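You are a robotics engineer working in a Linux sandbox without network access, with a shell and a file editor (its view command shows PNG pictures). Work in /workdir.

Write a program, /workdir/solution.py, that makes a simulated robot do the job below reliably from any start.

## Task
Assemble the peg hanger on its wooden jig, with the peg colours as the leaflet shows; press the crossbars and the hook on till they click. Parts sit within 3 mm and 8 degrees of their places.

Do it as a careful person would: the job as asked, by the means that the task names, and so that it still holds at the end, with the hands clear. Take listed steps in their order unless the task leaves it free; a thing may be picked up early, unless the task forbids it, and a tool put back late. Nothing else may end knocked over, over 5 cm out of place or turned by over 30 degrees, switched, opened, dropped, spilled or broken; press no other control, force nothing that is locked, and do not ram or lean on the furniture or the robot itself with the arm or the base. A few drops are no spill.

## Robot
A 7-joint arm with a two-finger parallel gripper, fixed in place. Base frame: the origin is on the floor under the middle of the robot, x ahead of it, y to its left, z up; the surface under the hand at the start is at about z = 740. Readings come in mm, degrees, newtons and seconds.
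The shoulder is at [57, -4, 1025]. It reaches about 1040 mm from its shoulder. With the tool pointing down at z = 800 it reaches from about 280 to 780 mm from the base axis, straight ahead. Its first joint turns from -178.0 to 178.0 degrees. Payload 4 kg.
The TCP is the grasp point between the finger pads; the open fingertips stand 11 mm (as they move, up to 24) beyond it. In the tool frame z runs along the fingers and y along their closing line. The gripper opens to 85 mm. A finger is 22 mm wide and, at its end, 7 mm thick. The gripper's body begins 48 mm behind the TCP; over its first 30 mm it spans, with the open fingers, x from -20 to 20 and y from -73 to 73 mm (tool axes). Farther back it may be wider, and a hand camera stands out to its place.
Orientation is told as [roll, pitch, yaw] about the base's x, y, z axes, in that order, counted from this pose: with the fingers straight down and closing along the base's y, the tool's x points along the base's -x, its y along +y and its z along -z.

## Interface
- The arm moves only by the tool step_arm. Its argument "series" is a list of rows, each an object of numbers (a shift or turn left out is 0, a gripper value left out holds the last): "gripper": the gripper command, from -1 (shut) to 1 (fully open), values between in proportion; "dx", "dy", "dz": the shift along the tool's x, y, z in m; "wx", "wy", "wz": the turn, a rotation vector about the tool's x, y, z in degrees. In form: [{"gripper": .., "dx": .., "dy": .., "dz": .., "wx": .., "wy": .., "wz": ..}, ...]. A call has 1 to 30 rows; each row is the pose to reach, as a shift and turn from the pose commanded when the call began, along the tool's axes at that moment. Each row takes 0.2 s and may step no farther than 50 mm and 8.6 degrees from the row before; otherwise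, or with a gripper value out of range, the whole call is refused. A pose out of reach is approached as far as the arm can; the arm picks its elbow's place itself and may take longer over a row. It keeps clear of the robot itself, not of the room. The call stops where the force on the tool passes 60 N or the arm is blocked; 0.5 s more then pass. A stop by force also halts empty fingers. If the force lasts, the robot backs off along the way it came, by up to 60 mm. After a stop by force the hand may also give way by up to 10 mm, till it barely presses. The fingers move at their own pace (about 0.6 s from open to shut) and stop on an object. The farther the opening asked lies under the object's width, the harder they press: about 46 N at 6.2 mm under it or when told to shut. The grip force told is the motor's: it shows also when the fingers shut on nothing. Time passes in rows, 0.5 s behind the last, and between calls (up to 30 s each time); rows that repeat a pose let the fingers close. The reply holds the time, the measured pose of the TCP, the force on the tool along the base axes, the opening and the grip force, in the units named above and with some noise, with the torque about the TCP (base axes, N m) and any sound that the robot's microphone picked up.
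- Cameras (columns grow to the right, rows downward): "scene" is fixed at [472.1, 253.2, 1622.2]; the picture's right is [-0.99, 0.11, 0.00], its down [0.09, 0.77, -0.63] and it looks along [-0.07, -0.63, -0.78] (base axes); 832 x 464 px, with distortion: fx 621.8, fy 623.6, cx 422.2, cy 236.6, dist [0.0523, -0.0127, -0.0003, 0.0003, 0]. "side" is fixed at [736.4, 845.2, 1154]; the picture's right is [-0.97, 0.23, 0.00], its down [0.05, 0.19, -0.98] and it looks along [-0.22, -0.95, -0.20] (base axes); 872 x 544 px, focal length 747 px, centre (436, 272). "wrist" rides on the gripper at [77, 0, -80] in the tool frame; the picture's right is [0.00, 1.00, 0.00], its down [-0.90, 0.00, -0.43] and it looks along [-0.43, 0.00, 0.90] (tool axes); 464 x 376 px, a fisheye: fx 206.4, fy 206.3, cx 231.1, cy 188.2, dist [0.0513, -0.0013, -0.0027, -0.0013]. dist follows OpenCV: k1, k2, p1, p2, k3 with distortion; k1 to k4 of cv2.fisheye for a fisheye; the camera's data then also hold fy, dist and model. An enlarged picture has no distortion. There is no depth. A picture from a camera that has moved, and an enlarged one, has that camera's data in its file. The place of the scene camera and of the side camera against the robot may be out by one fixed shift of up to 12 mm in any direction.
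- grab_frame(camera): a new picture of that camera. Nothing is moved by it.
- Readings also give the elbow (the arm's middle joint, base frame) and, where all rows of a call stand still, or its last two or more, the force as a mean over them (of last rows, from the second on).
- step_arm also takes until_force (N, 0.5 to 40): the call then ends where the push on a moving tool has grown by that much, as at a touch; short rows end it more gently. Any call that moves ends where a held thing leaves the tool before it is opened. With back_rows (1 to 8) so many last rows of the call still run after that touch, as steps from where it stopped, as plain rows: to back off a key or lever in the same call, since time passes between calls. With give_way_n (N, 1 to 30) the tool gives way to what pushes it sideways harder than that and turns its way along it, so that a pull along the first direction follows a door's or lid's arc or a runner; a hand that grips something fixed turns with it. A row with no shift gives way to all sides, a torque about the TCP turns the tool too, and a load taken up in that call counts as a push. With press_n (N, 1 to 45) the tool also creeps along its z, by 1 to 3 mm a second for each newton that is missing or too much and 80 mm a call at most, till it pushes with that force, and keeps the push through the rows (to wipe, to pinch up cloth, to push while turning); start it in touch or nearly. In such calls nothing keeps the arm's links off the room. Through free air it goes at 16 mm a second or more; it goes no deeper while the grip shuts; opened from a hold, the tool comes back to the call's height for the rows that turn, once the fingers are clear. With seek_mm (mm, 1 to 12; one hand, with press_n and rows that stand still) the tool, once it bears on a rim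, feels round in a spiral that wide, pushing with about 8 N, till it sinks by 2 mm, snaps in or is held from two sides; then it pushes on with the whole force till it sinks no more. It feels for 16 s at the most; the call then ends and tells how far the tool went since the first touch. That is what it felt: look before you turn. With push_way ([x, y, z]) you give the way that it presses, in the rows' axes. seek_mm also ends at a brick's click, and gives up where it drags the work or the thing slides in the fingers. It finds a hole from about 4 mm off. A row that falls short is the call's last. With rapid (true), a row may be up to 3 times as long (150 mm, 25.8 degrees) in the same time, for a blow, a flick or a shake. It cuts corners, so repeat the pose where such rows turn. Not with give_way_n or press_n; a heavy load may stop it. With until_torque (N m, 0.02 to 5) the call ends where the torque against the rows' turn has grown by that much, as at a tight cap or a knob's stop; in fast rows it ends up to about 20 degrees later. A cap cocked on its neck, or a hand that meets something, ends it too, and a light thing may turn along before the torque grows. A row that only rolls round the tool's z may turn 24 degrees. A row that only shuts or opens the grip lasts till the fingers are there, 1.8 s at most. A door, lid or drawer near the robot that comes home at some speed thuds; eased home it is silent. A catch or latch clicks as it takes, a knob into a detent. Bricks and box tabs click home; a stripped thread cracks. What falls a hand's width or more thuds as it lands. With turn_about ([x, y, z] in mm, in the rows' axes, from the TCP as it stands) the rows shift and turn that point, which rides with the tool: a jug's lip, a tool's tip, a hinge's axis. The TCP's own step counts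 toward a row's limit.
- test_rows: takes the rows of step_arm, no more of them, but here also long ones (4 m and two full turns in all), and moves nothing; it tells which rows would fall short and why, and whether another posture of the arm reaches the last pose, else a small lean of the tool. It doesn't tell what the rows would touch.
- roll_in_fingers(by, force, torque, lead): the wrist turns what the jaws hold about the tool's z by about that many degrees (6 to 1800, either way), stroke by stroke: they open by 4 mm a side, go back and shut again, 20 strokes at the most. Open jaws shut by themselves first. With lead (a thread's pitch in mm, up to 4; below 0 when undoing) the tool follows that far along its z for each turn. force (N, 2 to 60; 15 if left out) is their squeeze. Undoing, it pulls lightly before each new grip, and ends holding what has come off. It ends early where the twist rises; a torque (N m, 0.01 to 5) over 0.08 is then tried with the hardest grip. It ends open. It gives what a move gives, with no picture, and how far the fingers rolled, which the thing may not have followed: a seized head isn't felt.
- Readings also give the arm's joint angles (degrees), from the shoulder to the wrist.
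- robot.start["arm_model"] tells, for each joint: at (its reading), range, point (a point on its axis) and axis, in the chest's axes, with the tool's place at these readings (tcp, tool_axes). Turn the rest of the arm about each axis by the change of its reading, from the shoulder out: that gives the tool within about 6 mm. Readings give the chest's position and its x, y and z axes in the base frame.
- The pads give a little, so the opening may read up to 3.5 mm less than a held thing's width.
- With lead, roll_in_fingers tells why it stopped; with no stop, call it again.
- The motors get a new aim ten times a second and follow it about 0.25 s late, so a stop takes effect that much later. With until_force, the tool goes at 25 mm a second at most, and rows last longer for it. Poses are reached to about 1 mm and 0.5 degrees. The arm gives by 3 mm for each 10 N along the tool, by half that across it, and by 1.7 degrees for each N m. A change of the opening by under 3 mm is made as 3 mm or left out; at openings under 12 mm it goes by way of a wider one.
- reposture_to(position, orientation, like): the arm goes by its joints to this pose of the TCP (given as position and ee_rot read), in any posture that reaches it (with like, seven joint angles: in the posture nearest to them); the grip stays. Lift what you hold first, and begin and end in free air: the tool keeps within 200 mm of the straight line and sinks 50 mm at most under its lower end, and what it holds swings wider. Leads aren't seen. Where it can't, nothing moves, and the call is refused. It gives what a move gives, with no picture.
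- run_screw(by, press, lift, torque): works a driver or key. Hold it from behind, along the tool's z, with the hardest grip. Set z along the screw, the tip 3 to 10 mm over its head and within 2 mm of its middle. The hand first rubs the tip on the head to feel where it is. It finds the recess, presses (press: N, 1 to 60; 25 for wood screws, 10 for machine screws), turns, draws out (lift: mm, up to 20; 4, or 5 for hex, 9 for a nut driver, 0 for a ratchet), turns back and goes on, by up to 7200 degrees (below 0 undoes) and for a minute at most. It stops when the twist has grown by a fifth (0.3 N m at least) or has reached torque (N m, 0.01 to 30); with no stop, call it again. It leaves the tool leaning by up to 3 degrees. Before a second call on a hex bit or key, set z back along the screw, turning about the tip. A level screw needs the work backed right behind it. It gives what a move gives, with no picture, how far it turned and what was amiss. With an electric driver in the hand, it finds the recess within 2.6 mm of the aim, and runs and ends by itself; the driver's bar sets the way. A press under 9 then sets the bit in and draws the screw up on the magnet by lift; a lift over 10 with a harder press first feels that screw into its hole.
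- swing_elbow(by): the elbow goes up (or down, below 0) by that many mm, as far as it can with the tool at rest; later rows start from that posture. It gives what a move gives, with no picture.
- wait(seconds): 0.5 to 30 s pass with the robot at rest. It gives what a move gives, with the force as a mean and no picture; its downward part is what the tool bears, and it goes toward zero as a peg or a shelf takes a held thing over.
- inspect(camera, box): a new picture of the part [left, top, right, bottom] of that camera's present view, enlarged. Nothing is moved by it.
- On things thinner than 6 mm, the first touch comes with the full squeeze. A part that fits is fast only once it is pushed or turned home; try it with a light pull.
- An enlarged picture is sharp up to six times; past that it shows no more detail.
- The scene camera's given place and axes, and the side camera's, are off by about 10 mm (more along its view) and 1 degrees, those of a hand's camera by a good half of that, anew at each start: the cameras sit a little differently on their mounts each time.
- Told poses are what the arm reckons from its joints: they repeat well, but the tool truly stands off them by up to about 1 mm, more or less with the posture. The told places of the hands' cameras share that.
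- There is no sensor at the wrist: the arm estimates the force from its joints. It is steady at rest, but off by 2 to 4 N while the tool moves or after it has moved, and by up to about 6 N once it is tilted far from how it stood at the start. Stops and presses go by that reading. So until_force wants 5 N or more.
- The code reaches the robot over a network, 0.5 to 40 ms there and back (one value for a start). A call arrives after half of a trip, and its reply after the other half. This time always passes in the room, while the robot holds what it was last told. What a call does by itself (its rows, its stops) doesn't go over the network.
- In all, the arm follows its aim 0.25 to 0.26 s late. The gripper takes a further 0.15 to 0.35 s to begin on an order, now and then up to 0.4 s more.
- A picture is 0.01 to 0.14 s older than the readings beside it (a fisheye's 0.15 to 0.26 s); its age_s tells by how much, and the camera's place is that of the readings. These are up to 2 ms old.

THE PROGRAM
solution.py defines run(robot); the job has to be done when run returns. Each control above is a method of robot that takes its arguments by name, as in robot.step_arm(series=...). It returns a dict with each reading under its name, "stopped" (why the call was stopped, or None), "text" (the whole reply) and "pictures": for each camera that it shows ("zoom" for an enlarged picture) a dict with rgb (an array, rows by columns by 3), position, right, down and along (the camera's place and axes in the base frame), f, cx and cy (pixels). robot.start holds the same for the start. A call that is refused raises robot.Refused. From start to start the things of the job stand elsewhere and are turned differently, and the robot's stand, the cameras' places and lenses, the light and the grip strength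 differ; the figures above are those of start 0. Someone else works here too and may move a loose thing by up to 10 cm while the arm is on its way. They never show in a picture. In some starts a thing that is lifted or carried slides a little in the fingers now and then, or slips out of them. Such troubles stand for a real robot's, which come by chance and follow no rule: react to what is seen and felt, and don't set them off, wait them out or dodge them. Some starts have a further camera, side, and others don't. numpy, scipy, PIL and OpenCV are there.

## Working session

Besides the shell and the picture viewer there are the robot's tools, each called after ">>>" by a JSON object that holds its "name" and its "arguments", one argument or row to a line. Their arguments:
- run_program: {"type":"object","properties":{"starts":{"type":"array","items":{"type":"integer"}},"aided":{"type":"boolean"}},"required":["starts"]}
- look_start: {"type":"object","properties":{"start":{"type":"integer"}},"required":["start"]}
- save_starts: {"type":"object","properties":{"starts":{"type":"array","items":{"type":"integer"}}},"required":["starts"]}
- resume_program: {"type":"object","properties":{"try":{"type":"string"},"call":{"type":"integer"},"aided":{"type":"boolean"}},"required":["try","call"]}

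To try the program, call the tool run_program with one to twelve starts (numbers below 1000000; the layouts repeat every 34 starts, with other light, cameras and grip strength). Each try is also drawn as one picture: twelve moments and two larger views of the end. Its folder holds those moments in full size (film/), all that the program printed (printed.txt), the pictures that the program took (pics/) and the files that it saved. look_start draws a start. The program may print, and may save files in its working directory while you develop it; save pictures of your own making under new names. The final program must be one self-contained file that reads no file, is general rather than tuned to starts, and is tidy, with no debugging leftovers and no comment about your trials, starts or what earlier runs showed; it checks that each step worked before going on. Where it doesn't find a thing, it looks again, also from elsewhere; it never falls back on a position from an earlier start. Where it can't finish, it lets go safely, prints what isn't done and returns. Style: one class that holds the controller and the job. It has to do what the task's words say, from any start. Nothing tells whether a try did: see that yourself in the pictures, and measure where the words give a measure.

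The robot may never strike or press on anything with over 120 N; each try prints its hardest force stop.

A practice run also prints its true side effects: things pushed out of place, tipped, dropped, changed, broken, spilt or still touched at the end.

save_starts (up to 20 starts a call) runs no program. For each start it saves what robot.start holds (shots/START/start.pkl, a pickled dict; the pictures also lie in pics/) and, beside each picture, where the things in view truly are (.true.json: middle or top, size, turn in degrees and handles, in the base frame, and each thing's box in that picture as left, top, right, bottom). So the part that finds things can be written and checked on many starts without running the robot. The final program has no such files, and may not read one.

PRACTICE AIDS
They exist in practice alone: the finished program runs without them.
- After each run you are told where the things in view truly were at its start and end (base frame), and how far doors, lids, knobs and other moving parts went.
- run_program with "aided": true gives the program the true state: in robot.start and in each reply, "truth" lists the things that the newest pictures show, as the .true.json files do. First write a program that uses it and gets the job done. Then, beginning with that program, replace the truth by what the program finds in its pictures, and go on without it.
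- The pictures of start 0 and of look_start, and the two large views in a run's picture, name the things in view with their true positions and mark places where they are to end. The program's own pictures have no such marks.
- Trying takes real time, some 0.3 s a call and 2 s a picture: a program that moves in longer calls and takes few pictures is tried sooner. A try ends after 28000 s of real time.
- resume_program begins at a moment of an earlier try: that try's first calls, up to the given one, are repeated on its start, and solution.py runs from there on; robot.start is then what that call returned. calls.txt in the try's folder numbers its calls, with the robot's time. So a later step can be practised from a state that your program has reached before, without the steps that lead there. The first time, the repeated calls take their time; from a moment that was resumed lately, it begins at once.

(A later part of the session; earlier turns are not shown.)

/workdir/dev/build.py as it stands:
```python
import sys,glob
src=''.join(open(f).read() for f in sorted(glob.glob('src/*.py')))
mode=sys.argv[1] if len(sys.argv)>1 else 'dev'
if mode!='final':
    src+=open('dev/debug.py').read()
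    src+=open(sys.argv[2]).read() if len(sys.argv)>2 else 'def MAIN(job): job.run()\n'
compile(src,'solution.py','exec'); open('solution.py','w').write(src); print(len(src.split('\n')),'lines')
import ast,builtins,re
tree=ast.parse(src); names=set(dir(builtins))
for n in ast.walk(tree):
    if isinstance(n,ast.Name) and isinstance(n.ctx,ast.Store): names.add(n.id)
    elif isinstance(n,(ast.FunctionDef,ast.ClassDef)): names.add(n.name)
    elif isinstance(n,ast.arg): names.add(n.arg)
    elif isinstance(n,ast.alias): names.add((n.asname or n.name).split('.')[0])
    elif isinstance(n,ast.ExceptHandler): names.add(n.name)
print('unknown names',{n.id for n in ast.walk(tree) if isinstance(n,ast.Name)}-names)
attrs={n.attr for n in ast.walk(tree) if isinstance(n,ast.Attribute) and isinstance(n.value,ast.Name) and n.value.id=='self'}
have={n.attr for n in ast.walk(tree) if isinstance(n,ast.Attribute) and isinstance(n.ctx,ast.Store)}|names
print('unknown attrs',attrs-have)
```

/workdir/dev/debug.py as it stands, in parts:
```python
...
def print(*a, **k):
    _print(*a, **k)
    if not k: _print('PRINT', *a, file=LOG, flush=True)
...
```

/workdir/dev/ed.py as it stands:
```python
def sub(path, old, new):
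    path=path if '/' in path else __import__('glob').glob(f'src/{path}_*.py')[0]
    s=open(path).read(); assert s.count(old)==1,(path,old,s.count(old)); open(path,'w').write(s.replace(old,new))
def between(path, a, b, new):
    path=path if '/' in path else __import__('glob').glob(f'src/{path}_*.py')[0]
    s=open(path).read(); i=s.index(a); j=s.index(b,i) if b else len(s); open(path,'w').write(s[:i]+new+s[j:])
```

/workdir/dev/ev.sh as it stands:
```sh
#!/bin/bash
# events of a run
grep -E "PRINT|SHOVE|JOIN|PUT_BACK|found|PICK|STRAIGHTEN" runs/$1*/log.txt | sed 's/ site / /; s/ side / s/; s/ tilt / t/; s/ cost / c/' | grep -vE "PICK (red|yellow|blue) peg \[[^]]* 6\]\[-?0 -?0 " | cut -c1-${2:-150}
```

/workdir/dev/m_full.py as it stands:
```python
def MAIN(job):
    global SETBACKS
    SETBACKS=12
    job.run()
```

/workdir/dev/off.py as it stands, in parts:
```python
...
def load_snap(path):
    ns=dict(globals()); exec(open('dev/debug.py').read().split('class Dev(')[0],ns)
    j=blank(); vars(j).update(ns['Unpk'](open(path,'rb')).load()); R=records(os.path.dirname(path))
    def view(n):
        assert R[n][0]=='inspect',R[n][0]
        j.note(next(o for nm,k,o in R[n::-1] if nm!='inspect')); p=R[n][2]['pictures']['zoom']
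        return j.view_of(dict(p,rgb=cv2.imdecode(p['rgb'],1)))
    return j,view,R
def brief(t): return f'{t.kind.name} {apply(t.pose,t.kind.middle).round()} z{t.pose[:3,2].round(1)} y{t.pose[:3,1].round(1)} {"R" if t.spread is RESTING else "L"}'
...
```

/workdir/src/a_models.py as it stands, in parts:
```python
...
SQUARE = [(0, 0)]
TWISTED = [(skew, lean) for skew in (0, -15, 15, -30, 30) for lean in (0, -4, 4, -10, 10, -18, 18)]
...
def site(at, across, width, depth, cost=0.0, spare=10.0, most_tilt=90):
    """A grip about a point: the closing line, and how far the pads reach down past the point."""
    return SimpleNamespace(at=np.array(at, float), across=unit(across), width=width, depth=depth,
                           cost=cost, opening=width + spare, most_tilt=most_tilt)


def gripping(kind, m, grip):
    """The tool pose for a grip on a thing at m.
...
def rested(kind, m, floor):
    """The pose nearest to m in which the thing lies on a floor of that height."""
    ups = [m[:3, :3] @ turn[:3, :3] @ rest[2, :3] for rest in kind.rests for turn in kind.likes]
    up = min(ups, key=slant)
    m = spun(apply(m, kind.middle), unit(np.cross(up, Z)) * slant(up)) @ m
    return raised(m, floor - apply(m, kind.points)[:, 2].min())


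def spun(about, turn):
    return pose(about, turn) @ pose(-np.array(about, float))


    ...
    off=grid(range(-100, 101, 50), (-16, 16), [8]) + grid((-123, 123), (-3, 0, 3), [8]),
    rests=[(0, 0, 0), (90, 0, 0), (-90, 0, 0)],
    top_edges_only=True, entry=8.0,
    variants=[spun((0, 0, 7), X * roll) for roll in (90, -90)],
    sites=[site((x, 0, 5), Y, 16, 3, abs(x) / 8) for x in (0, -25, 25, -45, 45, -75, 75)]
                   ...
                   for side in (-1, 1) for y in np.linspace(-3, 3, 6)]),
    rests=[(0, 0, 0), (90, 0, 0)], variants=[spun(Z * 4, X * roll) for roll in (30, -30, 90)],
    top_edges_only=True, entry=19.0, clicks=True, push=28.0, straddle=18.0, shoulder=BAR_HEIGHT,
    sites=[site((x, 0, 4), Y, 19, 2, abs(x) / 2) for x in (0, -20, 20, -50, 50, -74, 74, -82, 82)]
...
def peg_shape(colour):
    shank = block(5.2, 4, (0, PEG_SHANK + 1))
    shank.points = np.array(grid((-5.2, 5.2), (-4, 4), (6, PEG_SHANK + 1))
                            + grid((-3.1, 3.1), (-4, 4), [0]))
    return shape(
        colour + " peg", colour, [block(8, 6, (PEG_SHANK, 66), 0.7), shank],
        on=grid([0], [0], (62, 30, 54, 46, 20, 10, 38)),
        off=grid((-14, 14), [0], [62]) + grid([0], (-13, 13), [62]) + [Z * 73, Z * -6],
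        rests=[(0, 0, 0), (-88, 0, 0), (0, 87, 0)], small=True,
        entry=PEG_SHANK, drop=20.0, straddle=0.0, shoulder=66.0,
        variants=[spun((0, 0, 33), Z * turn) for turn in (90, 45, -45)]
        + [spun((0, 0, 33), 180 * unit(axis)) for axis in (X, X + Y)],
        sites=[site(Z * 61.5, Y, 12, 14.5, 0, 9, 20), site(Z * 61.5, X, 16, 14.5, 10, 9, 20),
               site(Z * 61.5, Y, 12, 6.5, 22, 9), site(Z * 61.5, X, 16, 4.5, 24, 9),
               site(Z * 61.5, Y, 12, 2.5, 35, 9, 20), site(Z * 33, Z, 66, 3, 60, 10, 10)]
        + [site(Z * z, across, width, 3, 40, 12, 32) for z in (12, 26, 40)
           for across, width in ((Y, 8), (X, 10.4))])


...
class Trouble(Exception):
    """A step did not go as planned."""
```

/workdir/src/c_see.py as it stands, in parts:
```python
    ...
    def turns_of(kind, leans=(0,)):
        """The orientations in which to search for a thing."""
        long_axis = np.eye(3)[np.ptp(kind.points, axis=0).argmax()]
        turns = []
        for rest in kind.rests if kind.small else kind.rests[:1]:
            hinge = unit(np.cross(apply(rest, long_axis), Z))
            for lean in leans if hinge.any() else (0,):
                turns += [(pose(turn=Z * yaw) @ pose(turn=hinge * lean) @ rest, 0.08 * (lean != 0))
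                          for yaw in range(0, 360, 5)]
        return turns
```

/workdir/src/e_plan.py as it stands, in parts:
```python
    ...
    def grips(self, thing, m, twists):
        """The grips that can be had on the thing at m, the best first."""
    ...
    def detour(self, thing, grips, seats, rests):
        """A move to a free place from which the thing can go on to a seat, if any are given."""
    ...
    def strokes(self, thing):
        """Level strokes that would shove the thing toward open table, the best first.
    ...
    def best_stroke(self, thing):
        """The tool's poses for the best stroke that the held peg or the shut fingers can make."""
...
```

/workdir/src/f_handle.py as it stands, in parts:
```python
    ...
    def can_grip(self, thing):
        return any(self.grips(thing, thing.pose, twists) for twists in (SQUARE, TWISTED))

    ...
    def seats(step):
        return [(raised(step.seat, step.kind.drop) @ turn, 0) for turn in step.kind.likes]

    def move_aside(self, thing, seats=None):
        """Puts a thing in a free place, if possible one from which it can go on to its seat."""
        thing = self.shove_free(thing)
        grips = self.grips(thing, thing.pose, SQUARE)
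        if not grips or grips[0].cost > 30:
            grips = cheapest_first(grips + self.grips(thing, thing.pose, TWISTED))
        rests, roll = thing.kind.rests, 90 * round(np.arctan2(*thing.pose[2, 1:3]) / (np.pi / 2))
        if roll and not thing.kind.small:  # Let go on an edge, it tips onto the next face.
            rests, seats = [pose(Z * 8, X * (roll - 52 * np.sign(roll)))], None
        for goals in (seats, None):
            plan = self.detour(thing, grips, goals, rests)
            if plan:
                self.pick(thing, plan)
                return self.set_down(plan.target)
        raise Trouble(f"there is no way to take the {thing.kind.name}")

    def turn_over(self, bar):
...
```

```bash
cd /workdir && ls runs/060_start430/snap5*; cat > /tmp/v.py <<'E'
exec(open('dev/off.py').read())
from collections import Counter
j,view,R=load_snap('runs/060_start430/snap533.pkl')
self=j; thing=[t for t in j.things if t.kind.drop and not t.seated][0]
print([brief(t) for t in j.things if not t.seated], j.held, j.opening, len(j.failed_grips), j.can_grip(thing))
for tw in (SQUARE,TWISTED):
    print([(round(g.cost),g.site.at.round(),g.site.width,g.tilt,g.skew,g.lean) for g in j.grips(thing,thing.pose,tw)][:10])
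S=j.strokes(thing); print(len(S)); 
t=time.time(); print(j.best_stroke(thing),time.time()-t)
E
python /tmp/v.py
```

```text
runs/060_start430/snap507.pkl
runs/060_start430/snap508.pkl
runs/060_start430/snap532.pkl
runs/060_start430/snap533.pkl
runs/060_start430/snap557.pkl
runs/060_start430/snap558.pkl
runs/060_start430/snap56.pkl
runs/060_start430/snap582.pkl
runs/060_start430/snap583.pkl
['hook [-261 -167 6] z[0.1 -1 -0.1] y[-0 0.1 -1] R', 'blue peg [-141 39 5] z[-0.4 -0.9 0] y[0 0 1] R'] None 85.3 2 True
[]
[(72, array([0, 0, 33]), 66, 4, 0, -4), (72, array([0, 0, 33]), 66, -4, 0, 4), (76, array([0, 0, 33]), 66, 10, 0, -4), (76, array([0, 0, 33]), 66, -10, 0, 4), (79, array([0, 0, 33]), 66, 4, -15, 0), (79, array([0, 0, 33]), 66, -4, -15, 0), (84, array([0, 0, 33]), 66, 10, -15, 0), (84, array([0, 0, 33]), 66, -10, -15, 0), (86, array([0, 0, 33]), 66, 0, -15, -4), (87, array([0, 0, 33]), 66, 4, -15, -4)]
381
(array([[-1, 0, 0, -149.1],
       [0, 1, 0, -12.2],
       [0, 0, -1, 26.8],
       [0, 0, 0, 1]]), array([[-1, 0, 0, -149.1],
       [0, 1, 0, 51.4],
       [0, 0, -1, 26.8],
       [0, 0, 0, 1]]), array([-133.1, 73.3, 3])) 1.2052421569824219
```

```bash
cd /workdir && cat > /tmp/e.py <<'E'
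exec(open('dev/ed.py').read())
sub('a','''        rests=[(0, 0, 0), (-88, 0, 0), (0, 87, 0)], small=True,
''','''        rests=[(0, 0, 0), (-88, 0, 0), (0, 87, 0), (88, 0, 0), (0, -87, 0)], small=True,
''')
sub('a','''    rests=[(0, 0, 0), (90, 0, 0)], variants=[spun(Z * 4, X * roll) for roll in (30, -30, 90)],
''','''    rests=[(0, 0, 0), (90, 0, 0), (-90, 0, 0)],
    variants=[spun(Z * 4, X * roll) for roll in (30, -30, 90)],
''')
sub('a','''    ups = [m[:3, :3] @ turn[:3, :3] @ rest[2, :3] for rest in kind.rests for turn in kind.likes]
    up = min(ups, key=slant)
''','''    up = min((m[:3, :3] @ rest[2, :3] for rest in kind.rests), key=slant)
''')
sub('c','''        """The orientations in which to search for a thing."""
''','''        """The orientations in which to search for a thing; its other rests look much the same."""
''')
sub('c','''        for rest in kind.rests if kind.small else kind.rests[:1]:
''','''        for rest in kind.rests[:3 if kind.small else 1]:
''')
E
python /tmp/e.py; cat > /tmp/v.py <<'E'
exec(open('dev/off.py').read())
j,view,R=load_snap('runs/060_start430/snap533.pkl')
self=j; thing=[t for t in j.things if t.kind.drop and not t.seated][0]
print(len(thing.kind.rests))
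step=[s for s in j.steps if not s.thing][0]
G=j.grips(thing,thing.pose,TWISTED); t=time.time()
p=j.detour(thing,G,j.seats(step),thing.kind.rests); print(p and (p.cost,p.target),time.time()-t)
E
python /tmp/v.py; grep -n "rests" src/*.py | cut -c1-140
```

```text
5
(np.float64(71.74775346506453), array([[0.5, -0, 0.9, 223.4],
       [0.9, 0, -0.5, 68.5],
       [0, 1, 0, 4],
       [0, 0, 0, 1]])) 3.819524049758911
src/a_models.py:242:def shape(name, colour, solids, on=(), off=(), rests=(), variants=(), sites=(), **traits):
src/a_models.py:245:    on and off are points that do and don't show its colour, rests the ways that it comes to lie,
src/a_models.py:255:                           rests=[pose(turn=turn) for turn in rests or [(0, 0, 0)]],
src/a_models.py:297:    up = min((m[:3, :3] @ rest[2, :3] for rest in kind.rests), key=slant)
src/a_models.py:343:    rests=[(30, 0, 0)], middle=np.zeros(3))
src/a_models.py:352:    rests=[(0, 0, 0), (90, 0, 0), (-90, 0, 0)],
src/a_models.py:365:    rests=[(0, 0, 0), (90, 0, 0), (-90, 0, 0)],
src/a_models.py:380:        rests=[(0, 0, 0), (-88, 0, 0), (0, 87, 0), (88, 0, 0), (0, -87, 0)], small=True,
src/a_models.py:405:    rests=[(0, 0, 0), (95, 0, 0), (-95, 0, 0)], likes=[np.eye(4)], entry=11.0, clicks=True,
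src/a_models.py:422:    kind.rests, kind.sites = SPINE.rests[:1], [site((x, 0, 5), Y, 16, 3) for x in (-37.5, 37.5)]
src/c_see.py:229:        """The orientations in which to search for a thing; its other rests look much the same."""
src/c_see.py:232:        for rest in kind.rests[:3 if kind.small else 1]:
src/d_survey.py:95:        turns = [(pose(turn=Z * yaw) @ LEAFLET.rests[0], 0) for yaw in range(-20, 21)]
src/e_plan.py:96:    def detour(self, thing, grips, seats, rests):
src/e_plan.py:98:        for number, rest in enumerate(rests):
src/e_plan.py:103:                if number and self.detour(thing, onward, seats, rests[:1]):
src/f_handle.py:84:        """Takes the held thing to a place and lowers it till it rests on the table."""
src/f_handle.py:243:        options = [option for rest in thing.kind.rests for option in self.stopovers(thing, rest)]
src/f_handle.py:273:        rests, roll = thing.kind.rests, 90 * round(np.arctan2(*thing.pose[2, 1:3]) / (np.pi / 2))
src/f_handle.py:275:            rests, seats = [pose(Z * 8, X * (roll - 52 * np.sign(roll)))], None
src/f_handle.py:277:            plan = self.detour(thing, grips, goals, rests)
```

```bash
cd /workdir && cat > /tmp/e.py <<'E'
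exec(open('dev/ed.py').read())
sub('f','''        raise Trouble(f"there is no way to take the {thing.kind.name}")
''','''        self.failed_grips += [(thing.pose, gripping(thing.kind, thing.pose, g)) for g in grips[:1]]
        raise Trouble(f"there is no way to take the {thing.kind.name}")
''')
E
python /tmp/e.py; python dev/build.py dev dev/m_full.py; awk 'length>100' src/*.py
```

```text
1923 lines
unknown names set()
unknown attrs set()
```

>>> {"name": "run_program", "arguments": {
  "starts": [437,438,439,440,441,442,443,444,445,446,447,448]
}}

```text
start 437: the program ran to its end; ended at 675 s after 395 calls; force stops 0; side effects: none; picture: runs/061_start437/film.png
truly, at the start (base frame, mm): hanger spine middle [750.0, -187.0, 754.0], turned -52.0 degrees; red peg middle [343.0, -555.0, 779.0], turned -135.0 degrees; red peg middle [343.0, -499.0, 779.0], turned -135.0 degrees; red peg middle [315.0, -640.0, 779.0], turned -135.0 degrees; red peg middle [315.0, -583.0, 779.0], turned -135.0 degrees; yellow peg middle [258.0, -583.0, 779.0], turned -135.0 degrees; yellow peg middle [400.0, -555.0, 779.0], turned -135.0 degrees; yellow peg middle [315.0, -527.0, 779.0], turned -135.0 degrees; yellow peg middle [343.0, -612.0, 779.0], turned -135.0 degrees; blue peg middle [371.0, -583.0, 779.0], turned -135.0 degrees; blue peg middle [286.0, -555.0, 779.0], turned -135.0 degrees; blue peg middle [371.0, -527.0, 779.0], turned -135.0 degrees; blue peg middle [286.0, -612.0, 779.0], turned -135.0 degrees; white crossbar middle [638.0, -274.0, 744.0], turned -135.0 degrees; white crossbar middle [692.0, -251.0, 744.0], turned -133.0 degrees; white crossbar middle [732.0, -237.0, 744.0], turned -135.0 degrees
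truly, at the end (base frame, mm): hanger spine middle [538.0, -432.0, 824.0], turned -135.0 degrees; red peg middle [614.0, -402.0, 805.0], turned -135.0 degrees; red peg middle [638.0, -427.0, 805.0], turned -135.0 degrees; red peg middle [543.0, -330.0, 805.0], turned -138.0 degrees; red peg middle [567.0, -355.0, 805.0], turned -135.0 degrees; yellow peg middle [490.0, -384.0, 805.0], turned -135.0 degrees; yellow peg middle [586.0, -480.0, 805.0], turned -135.0 degrees; yellow peg middle [561.0, -455.0, 805.0], turned -135.0 degrees; yellow peg middle [515.0, -408.0, 805.0], turned -134.0 degrees; blue peg middle [508.0, -508.0, 805.0], turned -135.0 degrees; blue peg middle [461.0, -461.0, 805.0], turned -135.0 degrees; blue peg middle [533.0, -533.0, 805.0], turned -135.0 degrees; blue peg middle [436.0, -436.0, 805.0], turned -135.0 degrees; white crossbar middle [591.0, -379.0, 824.0], turned -135.0 degrees; white crossbar middle [538.0, -432.0, 824.0], turned -135.0 degrees; white crossbar middle [485.0, -485.0, 824.0], turned -135.0 degrees
The hanger is assembled.
calls 395 cpu 41 clock 674.6

start 438: the program ran to its end; ended at 692 s after 399 calls; force stops 0; side effects: none; picture: runs/061_start438/film.png
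truly, at the start (base frame, mm): hanger spine middle [598.0, -219.0, 754.0], turned -33.0 degrees; red peg middle [202.0, -626.0, 779.0], turned -135.0 degrees; red peg middle [202.0, -569.0, 779.0], turned -135.0 degrees; red peg middle [174.0, -711.0, 779.0], turned -135.0 degrees; red peg middle [174.0, -654.0, 779.0], turned -135.0 degrees; yellow peg middle [117.0, -654.0, 779.0], turned -135.0 degrees; yellow peg middle [258.0, -626.0, 779.0], turned -135.0 degrees; yellow peg middle [173.0, -597.0, 779.0], turned -135.0 degrees; yellow peg middle [202.0, -682.0, 779.0], turned -135.0 degrees; blue peg middle [230.0, -654.0, 779.0], turned -135.0 degrees; blue peg middle [145.0, -626.0, 779.0], turned -135.0 degrees; blue peg middle [230.0, -597.0, 779.0], turned -135.0 degrees; blue peg middle [145.0, -682.0, 779.0], turned -135.0 degrees; white crossbar middle [545.0, -361.0, 744.0], turned -117.0 degrees; white crossbar middle [430.0, -285.0, 744.0], turned 148.0 degrees; white crossbar middle [591.0, -307.0, 744.0], turned -135.0 degrees
truly, at the end (base frame, mm): hanger spine middle [396.0, -502.0, 824.0], turned -135.0 degrees; red peg middle [473.0, -473.0, 805.0], turned -135.0 degrees; red peg middle [497.0, -498.0, 805.0], turned -135.0 degrees; red peg middle [401.0, -402.0, 805.0], turned -135.0 degrees; red peg middle [426.0, -426.0, 805.0], turned -136.0 degrees; yellow peg middle [373.0, -479.0, 805.0], turned -135.0 degrees; yellow peg middle [444.0, -550.0, 805.0], turned -135.0 degrees; yellow peg middle [420.0, -526.0, 805.0], turned -135.0 degrees; yellow peg middle [348.0, -454.0, 805.0], turned -135.0 degrees; blue peg middle [366.0, -579.0, 805.0], turned -135.0 degrees; blue peg middle [320.0, -532.0, 805.0], turned -135.0 degrees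; blue peg middle [391.0, -604.0, 805.0], turned 45.0 degrees; blue peg middle [295.0, -507.0, 805.0], turned -135.0 degrees; white crossbar middle [343.0, -555.0, 824.0], turned -135.0 degrees; white crossbar middle [449.0, -449.0, 824.0], turned -135.0 degrees; white crossbar middle [396.0, -502.0, 824.0], turned -135.0 degrees
The hanger is assembled.
calls 399 cpu 41 clock 691.5

start 439: the program ran to its end; ended at 836 s after 462 calls; force stops 0; side effects: none; picture: runs/061_start439/film.png
truly, at the start (base frame, mm): hanger spine middle [709.0, -301.0, 754.0], turned -34.0 degrees; red peg middle [237.0, -590.0, 779.0], turned -135.0 degrees; red peg middle [237.0, -534.0, 779.0], turned -135.0 degrees; red peg middle [209.0, -675.0, 779.0], turned -135.0 degrees; red peg middle [209.0, -619.0, 779.0], turned -135.0 degrees; yellow peg middle [152.0, -619.0, 779.0], turned -135.0 degrees; yellow peg middle [293.0, -590.0, 779.0], turned -135.0 degrees; yellow peg middle [209.0, -562.0, 779.0], turned -135.0 degrees; yellow peg middle [237.0, -647.0, 779.0], turned -135.0 degrees; blue peg middle [265.0, -619.0, 779.0], turned -135.0 degrees; blue peg middle [180.0, -590.0, 779.0], turned -135.0 degrees; blue peg middle [265.0, -562.0, 779.0], turned -135.0 degrees; blue peg middle [180.0, -647.0, 779.0], turned -135.0 degrees; white crossbar middle [525.0, -343.0, 744.0], turned -141.0 degrees; white crossbar middle [563.0, -285.0, 744.0], turned -137.0 degrees; white crossbar middle [328.0, -407.0, 744.0], turned -40.0 degrees
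truly, at the end (base frame, mm): hanger spine middle [432.0, -467.0, 824.0], turned -135.0 degrees; red peg middle [508.0, -438.0, 805.0], turned -135.0 degrees; red peg middle [533.0, -462.0, 805.0], turned -135.0 degrees; red peg middle [437.0, -366.0, 805.0], turned -135.0 degrees; red peg middle [462.0, -391.0, 805.0], turned -135.0 degrees; yellow peg middle [384.0, -419.0, 805.0], turned -135.0 degrees; yellow peg middle [480.0, -515.0, 805.0], turned -136.0 degrees; yellow peg middle [455.0, -490.0, 805.0], turned -135.0 degrees; yellow peg middle [408.0, -444.0, 805.0], turned -134.0 degrees; blue peg middle [402.0, -544.0, 805.0], turned -135.0 degrees; blue peg middle [355.0, -497.0, 805.0], turned -132.0 degrees; blue peg middle [427.0, -568.0, 805.0], turned -135.0 degrees; blue peg middle [331.0, -472.0, 805.0], turned -134.0 degrees; white crossbar middle [432.0, -467.0, 824.0], turned -135.0 degrees; white crossbar middle [379.0, -520.0, 824.0], turned -135.0 degrees; white crossbar middle [485.0, -414.0, 824.0], turned -135.0 degrees
the arm was stopped on its way (stopped in row 14: the held thing left the tool; the commanded pose is now the measured one)
The hanger is assembled.
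calls 462 cpu 79 clock 836.0

start 440: the program ran to its end; ended at 786 s after 439 calls; force stops 0; side effects: none; picture: runs/061_start440/film.png
truly, at the start (base frame, mm): hanger spine middle [683.0, -235.0, 754.0], turned -49.0 degrees; red peg middle [272.0, -626.0, 779.0], turned -135.0 degrees; red peg middle [272.0, -569.0, 779.0], turned -135.0 degrees; red peg middle [244.0, -711.0, 779.0], turned -135.0 degrees; red peg middle [244.0, -654.0, 779.0], turned -135.0 degrees; yellow peg middle [187.0, -654.0, 779.0], turned -135.0 degrees; yellow peg middle [329.0, -626.0, 779.0], turned -135.0 degrees; yellow peg middle [244.0, -598.0, 779.0], turned -135.0 degrees; yellow peg middle [272.0, -682.0, 779.0], turned -135.0 degrees; blue peg middle [301.0, -654.0, 779.0], turned -135.0 degrees; blue peg middle [216.0, -626.0, 779.0], turned -135.0 degrees; blue peg middle [301.0, -598.0, 779.0], turned -135.0 degrees; blue peg middle [216.0, -682.0, 779.0], turned -135.0 degrees; white crossbar middle [571.0, -384.0, 744.0], turned -126.0 degrees; white crossbar middle [615.0, -350.0, 744.0], turned -139.0 degrees; white crossbar middle [653.0, -272.0, 744.0], turned -139.0 degrees
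truly, at the end (base frame, mm): hanger spine middle [467.0, -503.0, 824.0], turned -135.0 degrees; red peg middle [543.0, -473.0, 805.0], turned -137.0 degrees; red peg middle [568.0, -498.0, 805.0], turned -135.0 degrees; red peg middle [471.0, -402.0, 805.0], turned -135.0 degrees; red peg middle [496.0, -427.0, 805.0], turned -135.0 degrees; yellow peg middle [443.0, -480.0, 805.0], turned -131.0 degrees; yellow peg middle [514.0, -551.0, 805.0], turned -135.0 degrees; yellow peg middle [490.0, -526.0, 805.0], turned -135.0 degrees; yellow peg middle [418.0, -455.0, 805.0], turned -135.0 degrees; blue peg middle [390.0, -533.0, 805.0], turned -132.0 degrees; blue peg middle [437.0, -579.0, 805.0], turned 45.0 degrees; blue peg middle [462.0, -604.0, 805.0], turned -135.0 degrees; blue peg middle [365.0, -508.0, 805.0], turned -135.0 degrees; white crossbar middle [520.0, -450.0, 824.0], turned -135.0 degrees; white crossbar middle [467.0, -503.0, 824.0], turned -135.0 degrees; white crossbar middle [414.0, -556.0, 824.0], turned -135.0 degrees
The hanger is assembled.
calls 439 cpu 58 clock 785.5

start 441: the program ran to its end; ended at 810 s after 451 calls; force stops 0; side effects: none; picture: runs/061_start441/film.png
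truly, at the start (base frame, mm): hanger spine middle [732.0, -237.0, 754.0], turned -45.0 degrees; red peg middle [308.0, -590.0, 779.0], turned -135.0 degrees; red peg middle [308.0, -534.0, 779.0], turned -135.0 degrees; red peg middle [280.0, -675.0, 779.0], turned -135.0 degrees; red peg middle [280.0, -619.0, 779.0], turned -135.0 degrees; yellow peg middle [223.0, -619.0, 779.0], turned -135.0 degrees; yellow peg middle [364.0, -590.0, 779.0], turned -135.0 degrees; yellow peg middle [280.0, -562.0, 779.0], turned -135.0 degrees; yellow peg middle [308.0, -647.0, 779.0], turned -135.0 degrees; blue peg middle [336.0, -619.0, 779.0], turned -135.0 degrees; blue peg middle [251.0, -590.0, 779.0], turned -135.0 degrees; blue peg middle [336.0, -562.0, 779.0], turned -135.0 degrees; blue peg middle [251.0, -647.0, 779.0], turned -135.0 degrees; white crossbar middle [571.0, -312.0, 744.0], turned 37.0 degrees; white crossbar middle [761.0, -218.0, 744.0], turned 46.0 degrees; white crossbar middle [710.0, -297.0, 744.0], turned -137.0 degrees
truly, at the end (base frame, mm): hanger spine middle [502.0, -467.0, 824.0], turned -135.0 degrees; red peg middle [579.0, -438.0, 805.0], turned -135.0 degrees; red peg middle [603.0, -462.0, 805.0], turned -135.0 degrees; red peg middle [507.0, -366.0, 805.0], turned -134.0 degrees; red peg middle [532.0, -391.0, 805.0], turned -134.0 degrees; yellow peg middle [479.0, -444.0, 805.0], turned -135.0 degrees; yellow peg middle [551.0, -515.0, 805.0], turned -135.0 degrees; yellow peg middle [526.0, -491.0, 805.0], turned -135.0 degrees; yellow peg middle [454.0, -419.0, 805.0], turned -135.0 degrees; blue peg middle [472.0, -544.0, 805.0], turned 45.0 degrees; blue peg middle [426.0, -497.0, 805.0], turned -135.0 degrees;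 blue peg middle [497.0, -568.0, 805.0], turned -135.0 degrees; blue peg middle [401.0, -472.0, 805.0], turned -135.0 degrees; white crossbar middle [555.0, -414.0, 824.0], turned 45.0 degrees; white crossbar middle [449.0, -520.0, 824.0], turned 45.0 degrees; white crossbar middle [502.0, -467.0, 824.0], turned -135.0 degrees
the spine cannot be made out in the fingers
The hanger is assembled.
calls 451 cpu 111 clock 810.3

start 442: the program ran to its end; ended at 665 s after 395 calls; force stops 0; side effects: none; picture: runs/061_start442/film.png
truly, at the start (base frame, mm): hanger spine middle [721.0, -228.0, 754.0], turned 172.0 degrees; red peg middle [202.0, -555.0, 779.0], turned -135.0 degrees; red peg middle [202.0, -498.0, 779.0], turned -135.0 degrees; red peg middle [173.0, -640.0, 779.0], turned -135.0 degrees; red peg middle [173.0, -583.0, 779.0], turned -135.0 degrees; yellow peg middle [117.0, -583.0, 779.0], turned -135.0 degrees; yellow peg middle [258.0, -555.0, 779.0], turned -135.0 degrees; yellow peg middle [173.0, -527.0, 779.0], turned -135.0 degrees; yellow peg middle [202.0, -612.0, 779.0], turned -135.0 degrees; blue peg middle [230.0, -583.0, 779.0], turned -135.0 degrees; blue peg middle [145.0, -555.0, 779.0], turned -135.0 degrees; blue peg middle [230.0, -527.0, 779.0], turned -135.0 degrees; blue peg middle [145.0, -612.0, 779.0], turned -135.0 degrees; white crossbar middle [339.0, -333.0, 744.0], turned -34.0 degrees; white crossbar middle [493.0, -238.0, 744.0], turned -155.0 degrees; white crossbar middle [598.0, -254.0, 744.0], turned -135.0 degrees
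truly, at the end (base frame, mm): hanger spine middle [396.0, -432.0, 824.0], turned 45.0 degrees; red peg middle [472.0, -402.0, 805.0], turned -136.0 degrees; red peg middle [497.0, -427.0, 805.0], turned -135.0 degrees; red peg middle [401.0, -331.0, 805.0], turned -135.0 degrees; red peg middle [426.0, -356.0, 805.0], turned -135.0 degrees; yellow peg middle [348.0, -384.0, 805.0], turned -135.0 degrees; yellow peg middle [444.0, -480.0, 805.0], turned -135.0 degrees; yellow peg middle [419.0, -455.0, 805.0], turned -135.0 degrees; yellow peg middle [373.0, -409.0, 805.0], turned -135.0 degrees; blue peg middle [366.0, -508.0, 805.0], turned -135.0 degrees; blue peg middle [320.0, -462.0, 805.0], turned -134.0 degrees; blue peg middle [392.0, -533.0, 805.0], turned -135.0 degrees; blue peg middle [295.0, -437.0, 805.0], turned -135.0 degrees; white crossbar middle [449.0, -379.0, 824.0], turned 45.0 degrees; white crossbar middle [343.0, -485.0, 824.0], turned -135.0 degrees; white crossbar middle [396.0, -432.0, 824.0], turned -135.0 degrees
The hanger is assembled.
calls 395 cpu 40 clock 664.7

start 443: the program ran to its end; ended at 733 s after 406 calls; force stops 0; side effects: none; picture: runs/061_start443/film.png
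truly, at the start (base frame, mm): hanger spine middle [742.0, -298.0, 754.0], turned 121.0 degrees; red peg middle [237.0, -590.0, 779.0], turned -135.0 degrees; red peg middle [237.0, -534.0, 779.0], turned -135.0 degrees; red peg middle [209.0, -675.0, 779.0], turned -135.0 degrees; red peg middle [209.0, -619.0, 779.0], turned -135.0 degrees; yellow peg middle [152.0, -619.0, 779.0], turned -135.0 degrees; yellow peg middle [294.0, -590.0, 779.0], turned -135.0 degrees; yellow peg middle [209.0, -562.0, 779.0], turned -135.0 degrees; yellow peg middle [237.0, -647.0, 779.0], turned -135.0 degrees; blue peg middle [265.0, -619.0, 779.0], turned -135.0 degrees; blue peg middle [181.0, -590.0, 779.0], turned -135.0 degrees; blue peg middle [265.0, -562.0, 779.0], turned -135.0 degrees; blue peg middle [181.0, -647.0, 779.0], turned -135.0 degrees; white crossbar middle [520.0, -355.0, 744.0], turned -132.0 degrees; white crossbar middle [559.0, -289.0, 744.0], turned -118.0 degrees; white crossbar middle [586.0, -235.0, 744.0], turned -136.0 degrees
truly, at the end (base frame, mm): hanger spine middle [432.0, -467.0, 824.0], turned 45.0 degrees; red peg middle [508.0, -437.0, 805.0], turned -137.0 degrees; red peg middle [533.0, -462.0, 805.0], turned -135.0 degrees; red peg middle [437.0, -366.0, 805.0], turned -135.0 degrees; red peg middle [462.0, -390.0, 805.0], turned -135.0 degrees; yellow peg middle [384.0, -419.0, 805.0], turned -134.0 degrees; yellow peg middle [481.0, -515.0, 805.0], turned -135.0 degrees; yellow peg middle [455.0, -490.0, 805.0], turned -135.0 degrees; yellow peg middle [409.0, -443.0, 805.0], turned -135.0 degrees; blue peg middle [403.0, -543.0, 805.0], turned -133.0 degrees; blue peg middle [356.0, -497.0, 805.0], turned -135.0 degrees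; blue peg middle [428.0, -568.0, 805.0], turned -135.0 degrees; blue peg middle [331.0, -472.0, 805.0], turned -135.0 degrees; white crossbar middle [485.0, -414.0, 824.0], turned -135.0 degrees; white crossbar middle [379.0, -520.0, 824.0], turned -135.0 degrees; white crossbar middle [432.0, -467.0, 824.0], turned -134.0 degrees
The hanger is assembled.
calls 406 cpu 100 clock 732.8

start 444: the program ran to its end; ended at 786 s after 419 calls; force stops 0; side effects: none; picture: runs/061_start444/film.png
truly, at the start (base frame, mm): hanger spine middle [653.0, -160.0, 754.0], turned -18.0 degrees; red peg middle [237.0, -590.0, 779.0], turned -135.0 degrees; red peg middle [237.0, -534.0, 779.0], turned -135.0 degrees; red peg middle [209.0, -675.0, 779.0], turned -135.0 degrees; red peg middle [209.0, -619.0, 779.0], turned -135.0 degrees; yellow peg middle [152.0, -619.0, 779.0], turned -135.0 degrees; yellow peg middle [294.0, -590.0, 779.0], turned -135.0 degrees; yellow peg middle [209.0, -562.0, 779.0], turned -135.0 degrees; yellow peg middle [237.0, -647.0, 779.0], turned -135.0 degrees; blue peg middle [265.0, -619.0, 779.0], turned -135.0 degrees; blue peg middle [181.0, -590.0, 779.0], turned -135.0 degrees; blue peg middle [265.0, -562.0, 779.0], turned -135.0 degrees; blue peg middle [181.0, -647.0, 779.0], turned -135.0 degrees; white crossbar middle [441.0, -283.0, 744.0], turned -52.0 degrees; white crossbar middle [578.0, -321.0, 744.0], turned -136.0 degrees; white crossbar middle [602.0, -256.0, 744.0], turned -123.0 degrees
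truly, at the end (base frame, mm): hanger spine middle [431.0, -467.0, 824.0], turned -135.0 degrees; red peg middle [508.0, -438.0, 805.0], turned -135.0 degrees; red peg middle [532.0, -462.0, 805.0], turned -135.0 degrees; red peg middle [437.0, -366.0, 805.0], turned -135.0 degrees; red peg middle [461.0, -391.0, 805.0], turned -136.0 degrees; yellow peg middle [384.0, -419.0, 805.0], turned -135.0 degrees; yellow peg middle [480.0, -515.0, 805.0], turned -135.0 degrees; yellow peg middle [455.0, -491.0, 805.0], turned -135.0 degrees; yellow peg middle [408.0, -444.0, 805.0], turned -135.0 degrees; blue peg middle [402.0, -543.0, 805.0], turned -135.0 degrees; blue peg middle [355.0, -497.0, 805.0], turned -135.0 degrees; blue peg middle [427.0, -568.0, 805.0], turned -134.0 degrees; blue peg middle [331.0, -472.0, 805.0], turned -134.0 degrees; white crossbar middle [378.0, -520.0, 824.0], turned -135.0 degrees; white crossbar middle [431.0, -467.0, 824.0], turned -135.0 degrees; white crossbar middle [484.0, -414.0, 824.0], turned -135.0 degrees
The hanger is assembled.
calls 419 cpu 125 clock 786.4

start 445: the program ran to its end; ended at 727 s after 409 calls; force stops 0; side effects: none; picture: runs/061_start445/film.png
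truly, at the start (base frame, mm): hanger spine middle [809.0, -162.0, 754.0], turned 124.0 degrees; red peg middle [343.0, -484.0, 779.0], turned -135.0 degrees; red peg middle [343.0, -428.0, 779.0], turned -135.0 degrees; red peg middle [315.0, -569.0, 779.0], turned -135.0 degrees; red peg middle [315.0, -513.0, 779.0], turned -135.0 degrees; yellow peg middle [258.0, -513.0, 779.0], turned -135.0 degrees; yellow peg middle [400.0, -484.0, 779.0], turned -135.0 degrees; yellow peg middle [315.0, -456.0, 779.0], turned -135.0 degrees; yellow peg middle [343.0, -541.0, 779.0], turned -135.0 degrees; blue peg middle [371.0, -513.0, 779.0], turned -135.0 degrees; blue peg middle [287.0, -484.0, 779.0], turned -135.0 degrees; blue peg middle [371.0, -456.0, 779.0], turned -135.0 degrees; blue peg middle [287.0, -541.0, 779.0], turned -135.0 degrees; white crossbar middle [616.0, -201.0, 744.0], turned 37.0 degrees; white crossbar middle [690.0, -185.0, 744.0], turned -138.0 degrees; white crossbar middle [779.0, -218.0, 744.0], turned -135.0 degrees
truly, at the end (base frame, mm): hanger spine middle [538.0, -360.0, 824.0], turned 45.0 degrees; red peg middle [615.0, -331.0, 805.0], turned -135.0 degrees; red peg middle [640.0, -356.0, 805.0], turned -136.0 degrees; red peg middle [543.0, -260.0, 805.0], turned -135.0 degrees; red peg middle [568.0, -284.0, 805.0], turned -135.0 degrees; yellow peg middle [489.0, -313.0, 805.0], turned -135.0 degrees; yellow peg middle [587.0, -409.0, 805.0], turned -135.0 degrees; yellow peg middle [561.0, -384.0, 805.0], turned -134.0 degrees; yellow peg middle [514.0, -337.0, 805.0], turned -135.0 degrees; blue peg middle [509.0, -437.0, 805.0], turned -135.0 degrees; blue peg middle [462.0, -390.0, 805.0], turned -134.0 degrees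; blue peg middle [533.0, -462.0, 805.0], turned -135.0 degrees; blue peg middle [437.0, -365.0, 805.0], turned -138.0 degrees; white crossbar middle [591.0, -307.0, 824.0], turned 45.0 degrees; white crossbar middle [538.0, -360.0, 824.0], turned -135.0 degrees; white crossbar middle [485.0, -413.0, 824.0], turned -135.0 degrees
The hanger is assembled.
calls 409 cpu 71 clock 727.0

start 446: the program ran to its end; ended at 1383 s after 717 calls; force stops 0; side effects: none; picture: runs/061_start446/film.png
truly, at the start (base frame, mm): hanger spine middle [803.0, -317.0, 754.0], turned 132.0 degrees; red peg middle [308.0, -590.0, 779.0], turned -135.0 degrees; red peg middle [308.0, -534.0, 779.0], turned -135.0 degrees; red peg middle [280.0, -675.0, 779.0], turned -135.0 degrees; red peg middle [280.0, -619.0, 779.0], turned -135.0 degrees; yellow peg middle [223.0, -619.0, 779.0], turned -135.0 degrees; yellow peg middle [364.0, -590.0, 779.0], turned -135.0 degrees; yellow peg middle [280.0, -562.0, 779.0], turned -135.0 degrees; yellow peg middle [308.0, -647.0, 779.0], turned -135.0 degrees; blue peg middle [336.0, -619.0, 779.0], turned -135.0 degrees; blue peg middle [251.0, -590.0, 779.0], turned -135.0 degrees; blue peg middle [336.0, -562.0, 779.0], turned -135.0 degrees; blue peg middle [251.0, -647.0, 779.0], turned -135.0 degrees; white crossbar middle [411.0, -371.0, 744.0], turned -40.0 degrees; white crossbar middle [562.0, -308.0, 744.0], turned -134.0 degrees; white crossbar middle [609.0, -265.0, 744.0], turned -118.0 degrees
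truly, at the end (base frame, mm): hanger spine middle [502.0, -467.0, 824.0], turned 45.0 degrees; red peg middle [579.0, -438.0, 805.0], turned -135.0 degrees; red peg middle [603.0, -462.0, 805.0], turned -135.0 degrees; red peg middle [507.0, -366.0, 805.0], turned -135.0 degrees; red peg middle [532.0, -390.0, 805.0], turned -137.0 degrees; yellow peg middle [479.0, -444.0, 805.0], turned -135.0 degrees; yellow peg middle [550.0, -515.0, 805.0], turned -135.0 degrees; yellow peg middle [526.0, -490.0, 805.0], turned -135.0 degrees; yellow peg middle [454.0, -419.0, 805.0], turned -135.0 degrees; blue peg middle [646.0, -404.0, 745.0], turned -180.0 degrees; blue peg middle [472.0, -543.0, 805.0], turned 45.0 degrees; blue peg middle [497.0, -568.0, 805.0], turned -135.0 degrees; blue peg middle [426.0, -497.0, 805.0], turned -133.0 degrees; white crossbar middle [502.0, -467.0, 824.0], turned 45.0 degrees; white crossbar middle [555.0, -414.0, 824.0], turned -135.0 degrees; white crossbar middle [449.0, -520.0, 824.0], turned -135.0 degrees
the fingers have missed the hook
the arm was stopped on its way (stopped in row 7: the held thing left the tool; the commanded pose is now the measured one)
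the blue peg is not where it should be
the arm was stopped on its way (stopped in row 22: the held thing left the tool; the commanded pose is now the measured one)
the blue peg is not where it should be
the blue peg is not where it should be
the blue peg is not where it should be
the blue peg is not where it should be
the blue peg is not where it should be
the blue peg is not where it should be
the blue peg is not where it should be
the blue peg is not where it should be
Not done: blue peg
calls 717 cpu 265 clock 1383.3

start 447: the program ran to its end; ended at 707 s after 401 calls; force stops 0; side effects: none; picture: runs/061_start447/film.png
truly, at the start (base frame, mm): hanger spine middle [655.0, -220.0, 754.0], turned -42.0 degrees; red peg middle [237.0, -590.0, 779.0], turned -135.0 degrees; red peg middle [237.0, -534.0, 779.0], turned -135.0 degrees; red peg middle [209.0, -675.0, 779.0], turned -135.0 degrees; red peg middle [209.0, -619.0, 779.0], turned -135.0 degrees; yellow peg middle [152.0, -619.0, 779.0], turned -135.0 degrees; yellow peg middle [294.0, -590.0, 779.0], turned -135.0 degrees; yellow peg middle [209.0, -562.0, 779.0], turned -135.0 degrees; yellow peg middle [237.0, -647.0, 779.0], turned -135.0 degrees; blue peg middle [265.0, -619.0, 779.0], turned -135.0 degrees; blue peg middle [181.0, -590.0, 779.0], turned -135.0 degrees; blue peg middle [265.0, -562.0, 779.0], turned -135.0 degrees; blue peg middle [181.0, -647.0, 779.0], turned -135.0 degrees; white crossbar middle [523.0, -334.0, 744.0], turned -146.0 degrees; white crossbar middle [586.0, -291.0, 744.0], turned -134.0 degrees; white crossbar middle [620.0, -265.0, 744.0], turned -137.0 degrees
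truly, at the end (base frame, mm): hanger spine middle [432.0, -467.0, 824.0], turned -135.0 degrees; red peg middle [509.0, -437.0, 805.0], turned -134.0 degrees; red peg middle [533.0, -461.0, 805.0], turned -134.0 degrees; red peg middle [436.0, -367.0, 805.0], turned -134.0 degrees; red peg middle [461.0, -391.0, 805.0], turned -134.0 degrees; yellow peg middle [383.0, -419.0, 805.0], turned -135.0 degrees; yellow peg middle [480.0, -515.0, 805.0], turned -135.0 degrees; yellow peg middle [455.0, -490.0, 805.0], turned -134.0 degrees; yellow peg middle [408.0, -444.0, 805.0], turned -135.0 degrees; blue peg middle [402.0, -544.0, 805.0], turned -135.0 degrees; blue peg middle [355.0, -496.0, 805.0], turned -135.0 degrees; blue peg middle [427.0, -569.0, 805.0], turned -136.0 degrees; blue peg middle [331.0, -472.0, 805.0], turned -135.0 degrees; white crossbar middle [485.0, -414.0, 824.0], turned -134.0 degrees; white crossbar middle [379.0, -520.0, 824.0], turned -135.0 degrees; white crossbar middle [432.0, -467.0, 824.0], turned -135.0 degrees
The hanger is assembled.
calls 401 cpu 64 clock 706.5

start 448: the program ran to its end; ended at 1852 s after 1035 calls; force stops 0; side effects: none; picture: runs/061_start448/film.png
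truly, at the start (base frame, mm): hanger spine middle [747.0, -115.0, 754.0], turned 119.0 degrees; red peg middle [272.0, -484.0, 779.0], turned -135.0 degrees; red peg middle [272.0, -428.0, 779.0], turned -135.0 degrees; red peg middle [244.0, -569.0, 779.0], turned -135.0 degrees; red peg middle [244.0, -513.0, 779.0], turned -135.0 degrees; yellow peg middle [188.0, -513.0, 779.0], turned -135.0 degrees; yellow peg middle [329.0, -484.0, 779.0], turned -135.0 degrees; yellow peg middle [244.0, -456.0, 779.0], turned -135.0 degrees; yellow peg middle [272.0, -541.0, 779.0], turned -135.0 degrees; blue peg middle [301.0, -513.0, 779.0], turned -135.0 degrees; blue peg middle [216.0, -484.0, 779.0], turned -135.0 degrees; blue peg middle [301.0, -456.0, 779.0], turned -135.0 degrees; blue peg middle [216.0, -541.0, 779.0], turned -135.0 degrees; white crossbar middle [371.0, -300.0, 744.0], turned -30.0 degrees; white crossbar middle [578.0, -217.0, 744.0], turned 85.0 degrees; white crossbar middle [661.0, -166.0, 744.0], turned -135.0 degrees
truly, at the end (base frame, mm): hanger spine middle [467.0, -361.0, 824.0], turned 45.0 degrees; red peg middle [544.0, -331.0, 805.0], turned 45.0 degrees; red peg middle [568.0, -355.0, 805.0], turned -135.0 degrees; red peg middle [471.0, -260.0, 805.0], turned -135.0 degrees; red peg middle [496.0, -284.0, 805.0], turned -135.0 degrees; yellow peg middle [188.0, -513.0, 779.0], turned -135.0 degrees; yellow peg middle [548.0, -252.0, 752.0], turned -135.0 degrees; yellow peg middle [244.0, -456.0, 779.0], turned -135.0 degrees; yellow peg middle [272.0, -541.0, 779.0], turned -135.0 degrees; blue peg middle [301.0, -513.0, 779.0], turned -135.0 degrees; blue peg middle [216.0, -484.0, 779.0], turned -135.0 degrees; blue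 peg middle [608.0, -118.0, 773.0], turned -135.0 degrees; blue peg middle [216.0, -541.0, 779.0], turned -135.0 degrees; white crossbar middle [467.0, -361.0, 824.0], turned 45.0 degrees; white crossbar middle [520.0, -308.0, 824.0], turned 45.0 degrees; white crossbar middle [414.0, -414.0, 824.0], turned -135.0 degrees
the arm was stopped on its way (stopped in row 1: the held thing left the tool; the commanded pose is now the measured one)
the peg does not touch the crossbar
a red peg is out of its seat
the arm was stopped on its way (stopped in row 6: the held thing left the tool; the commanded pose is now the measured one)
the red peg is not where it should be
there is no way to take the yellow peg
there is no way to take the yellow peg
there is no way to take the spine
there is no way to take the yellow peg
there is no way to take the spine
there is no way to take the yellow peg
there is no way to take the yellow peg
there is no way to take the spine
Not done: yellow peg, yellow peg, yellow peg, yellow peg, blue peg, blue peg, blue peg, blue peg, hook
calls 1035 cpu 290 clock 1852.0
```

```bash
cd /workdir && bash dev/ev.sh 061_start446 150 | sed -n '9,200p' | grep -v "found hook" | head -50; grep -B5 "blue peg is not where" runs/061_start446/log.txt | sed -n '1,22p' | cut -c1-170
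```

```text
#76   found crossbar [217.5 66.4 0][-0 0 107]
#76   found crossbar [3 131.9 -0][-0 0 4.6]
#76   found spine [318 -106.8 -0][-0 0 87.2]
#76 PICK hook [-57.3 -100.5 7.7][-81.7 25.2 -22.6] [-11 0 63] w 11 s1 t-4 0 0 c73 -> [347.9 132.1 9.5][-72.9 -72.9 66.8]
#90 PICK spine [318 -106.8 -0][-0 0 87.2] [25 0 5] w 16 s1 t20 0 0 c13 -> [0 0 70][0 0 0]
#107 PICK crossbar [153.8 69.7 0][0 -0 91.2] [0 0 4] w 19 s1 t0 0 0 c9 -> [75 0 80][0 0 90]
#127 PICK crossbar [3 131.9 -0][-0 0 4.6] [0 0 4] w 19 s1 t0 0 0 c0 -> [0 0 80][0 0 90]
#146 PICK crossbar [217.5 66.4 0][-0 0 107] [0 0 4] w 19 s1 t0 0 0 c0 -> [-75 0 80][0 0 90]
PRINT the arm was stopped on its way (stopped in row 7: the held thing left the tool; the commanded pose is now the measured one)
#380   found blue peg [-276.1 -12.4 11][6.5 86.8 -6.9]
#417 PICK blue peg [-276.1 -12.4 11][6.5 86.8 -6.9] [0 0 62] w 12 s-1 t0 15 0 c73 -> [179 72 5][0 87 0]
PRINT the blue peg is not where it should be
#445   found blue peg [-209 -21.3 10][64.7 -72.4 -75]
#445 PICK blue peg [-209 -21.3 10][64.7 -72.4 -75] [0 0 33] w 66 s1 t0 0 0 c81 -> [240.6 55.5 4][51.3 -88.9 -92]
#456 PICK blue peg [240.6 55.3 4][51.4 -88.8 -91.9] [0 0 62] w 16 s1 t32 0 0 c60 -> [212 72 0][0 0 -30]
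PRINT the arm was stopped on its way (stopped in row 22: the held thing left the tool; the commanded pose is now the measured one)
#489   found blue peg [121.8 -81.7 5][-34.3 82 36.2]
#489 PICK blue peg [121.8 -81.7 5][-34.3 82 36.2] [0 0 62] w 12 s1 t32 0 0 c53 -> [212 72 0][-0 -0 -150]
PRINT the blue peg is not where it should be
#516   found blue peg [122.1 -81.4 5][-34.5 82 36.3]
#516 PICK blue peg [122.1 -81.4 5][-34.5 82 36.3] [0 0 62] w 12 s1 t32 0 0 c53 -> [212 72 0][-0 -0 -150]
PRINT the blue peg is not where it should be
#543   found blue peg [121.5 -81.7 5][-34.3 82 36.1]
#543 PICK blue peg [121.5 -81.7 5][-34.3 82 36.1] [0 0 62] w 12 s1 t32 0 0 c53 -> [212 72 0][-0 -0 -150]
PRINT the blue peg is not where it should be
#570   found blue peg [121.9 -81.9 5][-34.5 82 36.3]
#570 PICK blue peg [121.9 -81.9 5][-34.5 82 36.3] [0 0 62] w 12 s1 t32 0 0 c53 -> [212 72 0][-0 -0 -150]
PRINT the blue peg is not where it should be
#574 STRAIGHTEN [36 25 92 105 -7 50 -36]
#599   found blue peg [121.9 -81.7 5][-34.3 82 36.2]
#599 PICK blue peg [121.9 -81.7 5][-34.3 82 36.2] [0 0 62] w 12 s1 t32 0 0 c53 -> [212 72 0][-0 -0 -150]
PRINT the blue peg is not where it should be
#626   found blue peg [122.1 -81.6 5][-34.6 81.9 36.4]
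#626 PICK hook [347.9 129.7 9.5][-73.8 -71.7 65.7] [0 0 17] w 16 s1 t-42 0 0 c33 -> [251.9 72.1 -0][0 0 120]
#639 PICK hook [252.1 71.5 0][0 0 120] [0 0 24] w 6 s1 t0 0 0 c0 -> [0 0 88][0 0 0]
#660 PICK blue peg [122.1 -81.6 5][-34.6 81.9 36.4] [0 0 62] w 12 s1 t32 0 0 c46 -> [252 72 0][-0 -0 -150]
PRINT the blue peg is not where it should be
#687   found blue peg [121.9 -82 5][-34.5 82 36.3]
#687 PICK blue peg [121.9 -82 5][-34.5 82 36.3] [0 0 62] w 12 s1 t32 0 0 c46 -> [252 72 0][-0 -0 -150]
PRINT the blue peg is not where it should be
#714   found blue peg [122 -81.7 5][-34.4 82 36.3]
#714 PICK blue peg [122 -81.7 5][-34.4 82 36.3] [0 0 62] w 12 s1 t32 0 0 c46 -> [252 72 0][-0 -0 -150]
PRINT the blue peg is not where it should be
PRINT Not done: blue peg
PRINT calls 717 cpu 265 clock 1383.3
#416  step8  [-76 32.5 192.2] psi 180 lean 0 err [-0.2 0.2 -0.5] 0.0 F [1 1 1] op 19.6  
#417  fit260 blue peg v1 sup 0.98 [-75.9 33.2 31.4][0.1 -0.1 1.3] d [-0.2 0.7 0.4] [0.1 -0.1 1.1]
#417 PICK blue peg [-276.1 -12.4 11][6.5 86.8 -6.9] site [0 0 62] w 12 side -1 tilt 0 15 0 cost 73 -> [179 72 5][0 87 0]
#418  step8 g24 [-215.6 -22 101.8] psi 156 lean 0 err [-0.3 -0.4 0.1] 0.2 F [0 0 0] op 24.4  
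#419  fit261 blue peg v1 sup 0.27 [-277 -15.1 11][3.4 87 -3.6] d [-0.7 -0.3 0] [0 0 4.1]
PRINT the blue peg is not where it should be
--
#489   found hook [348 130 9.5][-73.7 -71.8 65.8]
#489   found blue peg [121.8 -81.7 5][-34.3 82 36.2]
#489 PICK blue peg [121.8 -81.7 5][-34.3 82 36.2] site [0 0 62] w 12 side 1 tilt 32 0 0 cost 53 -> [212 72 0][-0 -0 -150]
#490  step17 g21 [195.2 -6.8 87.8] psi 45 lean 32 err [-0.4 0.1 0.6] 0.1 F [-1 0 0] op 20.8  
#491  fit382 blue peg v1 sup 0.15 [122.3 -81.3 5][-35.3 81.7 37.2] d [-0.1 1 -0] [0 -0 1.4]
PRINT the blue peg is not where it should be
--
#516   found hook [348 129.9 9.5][-73.7 -71.8 65.8]
#516   found blue peg [122.1 -81.4 5][-34.5 82 36.3]
#516 PICK blue peg [122.1 -81.4 5][-34.5 82 36.3] site [0 0 62] w 12 side 1 tilt 32 0 0 cost 53 -> [212 72 0][-0 -0 -150]
#517  step17 g21 [195.3 -6.7 86.7] psi 46 lean 32 err [-0.3 -0.4 -0.5] 0.1 F [0 1 0] op 21.1  
#518  fit442 blue peg v1 sup 0.05 [122.1 -81.4 5][-34.2 82 36] d [0.2 -0.1 -0] [0 -0 -0.4]
PRINT the blue peg is not where it should be
--
#543   found hook [347.8 129.9 9.5][-73.7 -71.7 65.7]
```

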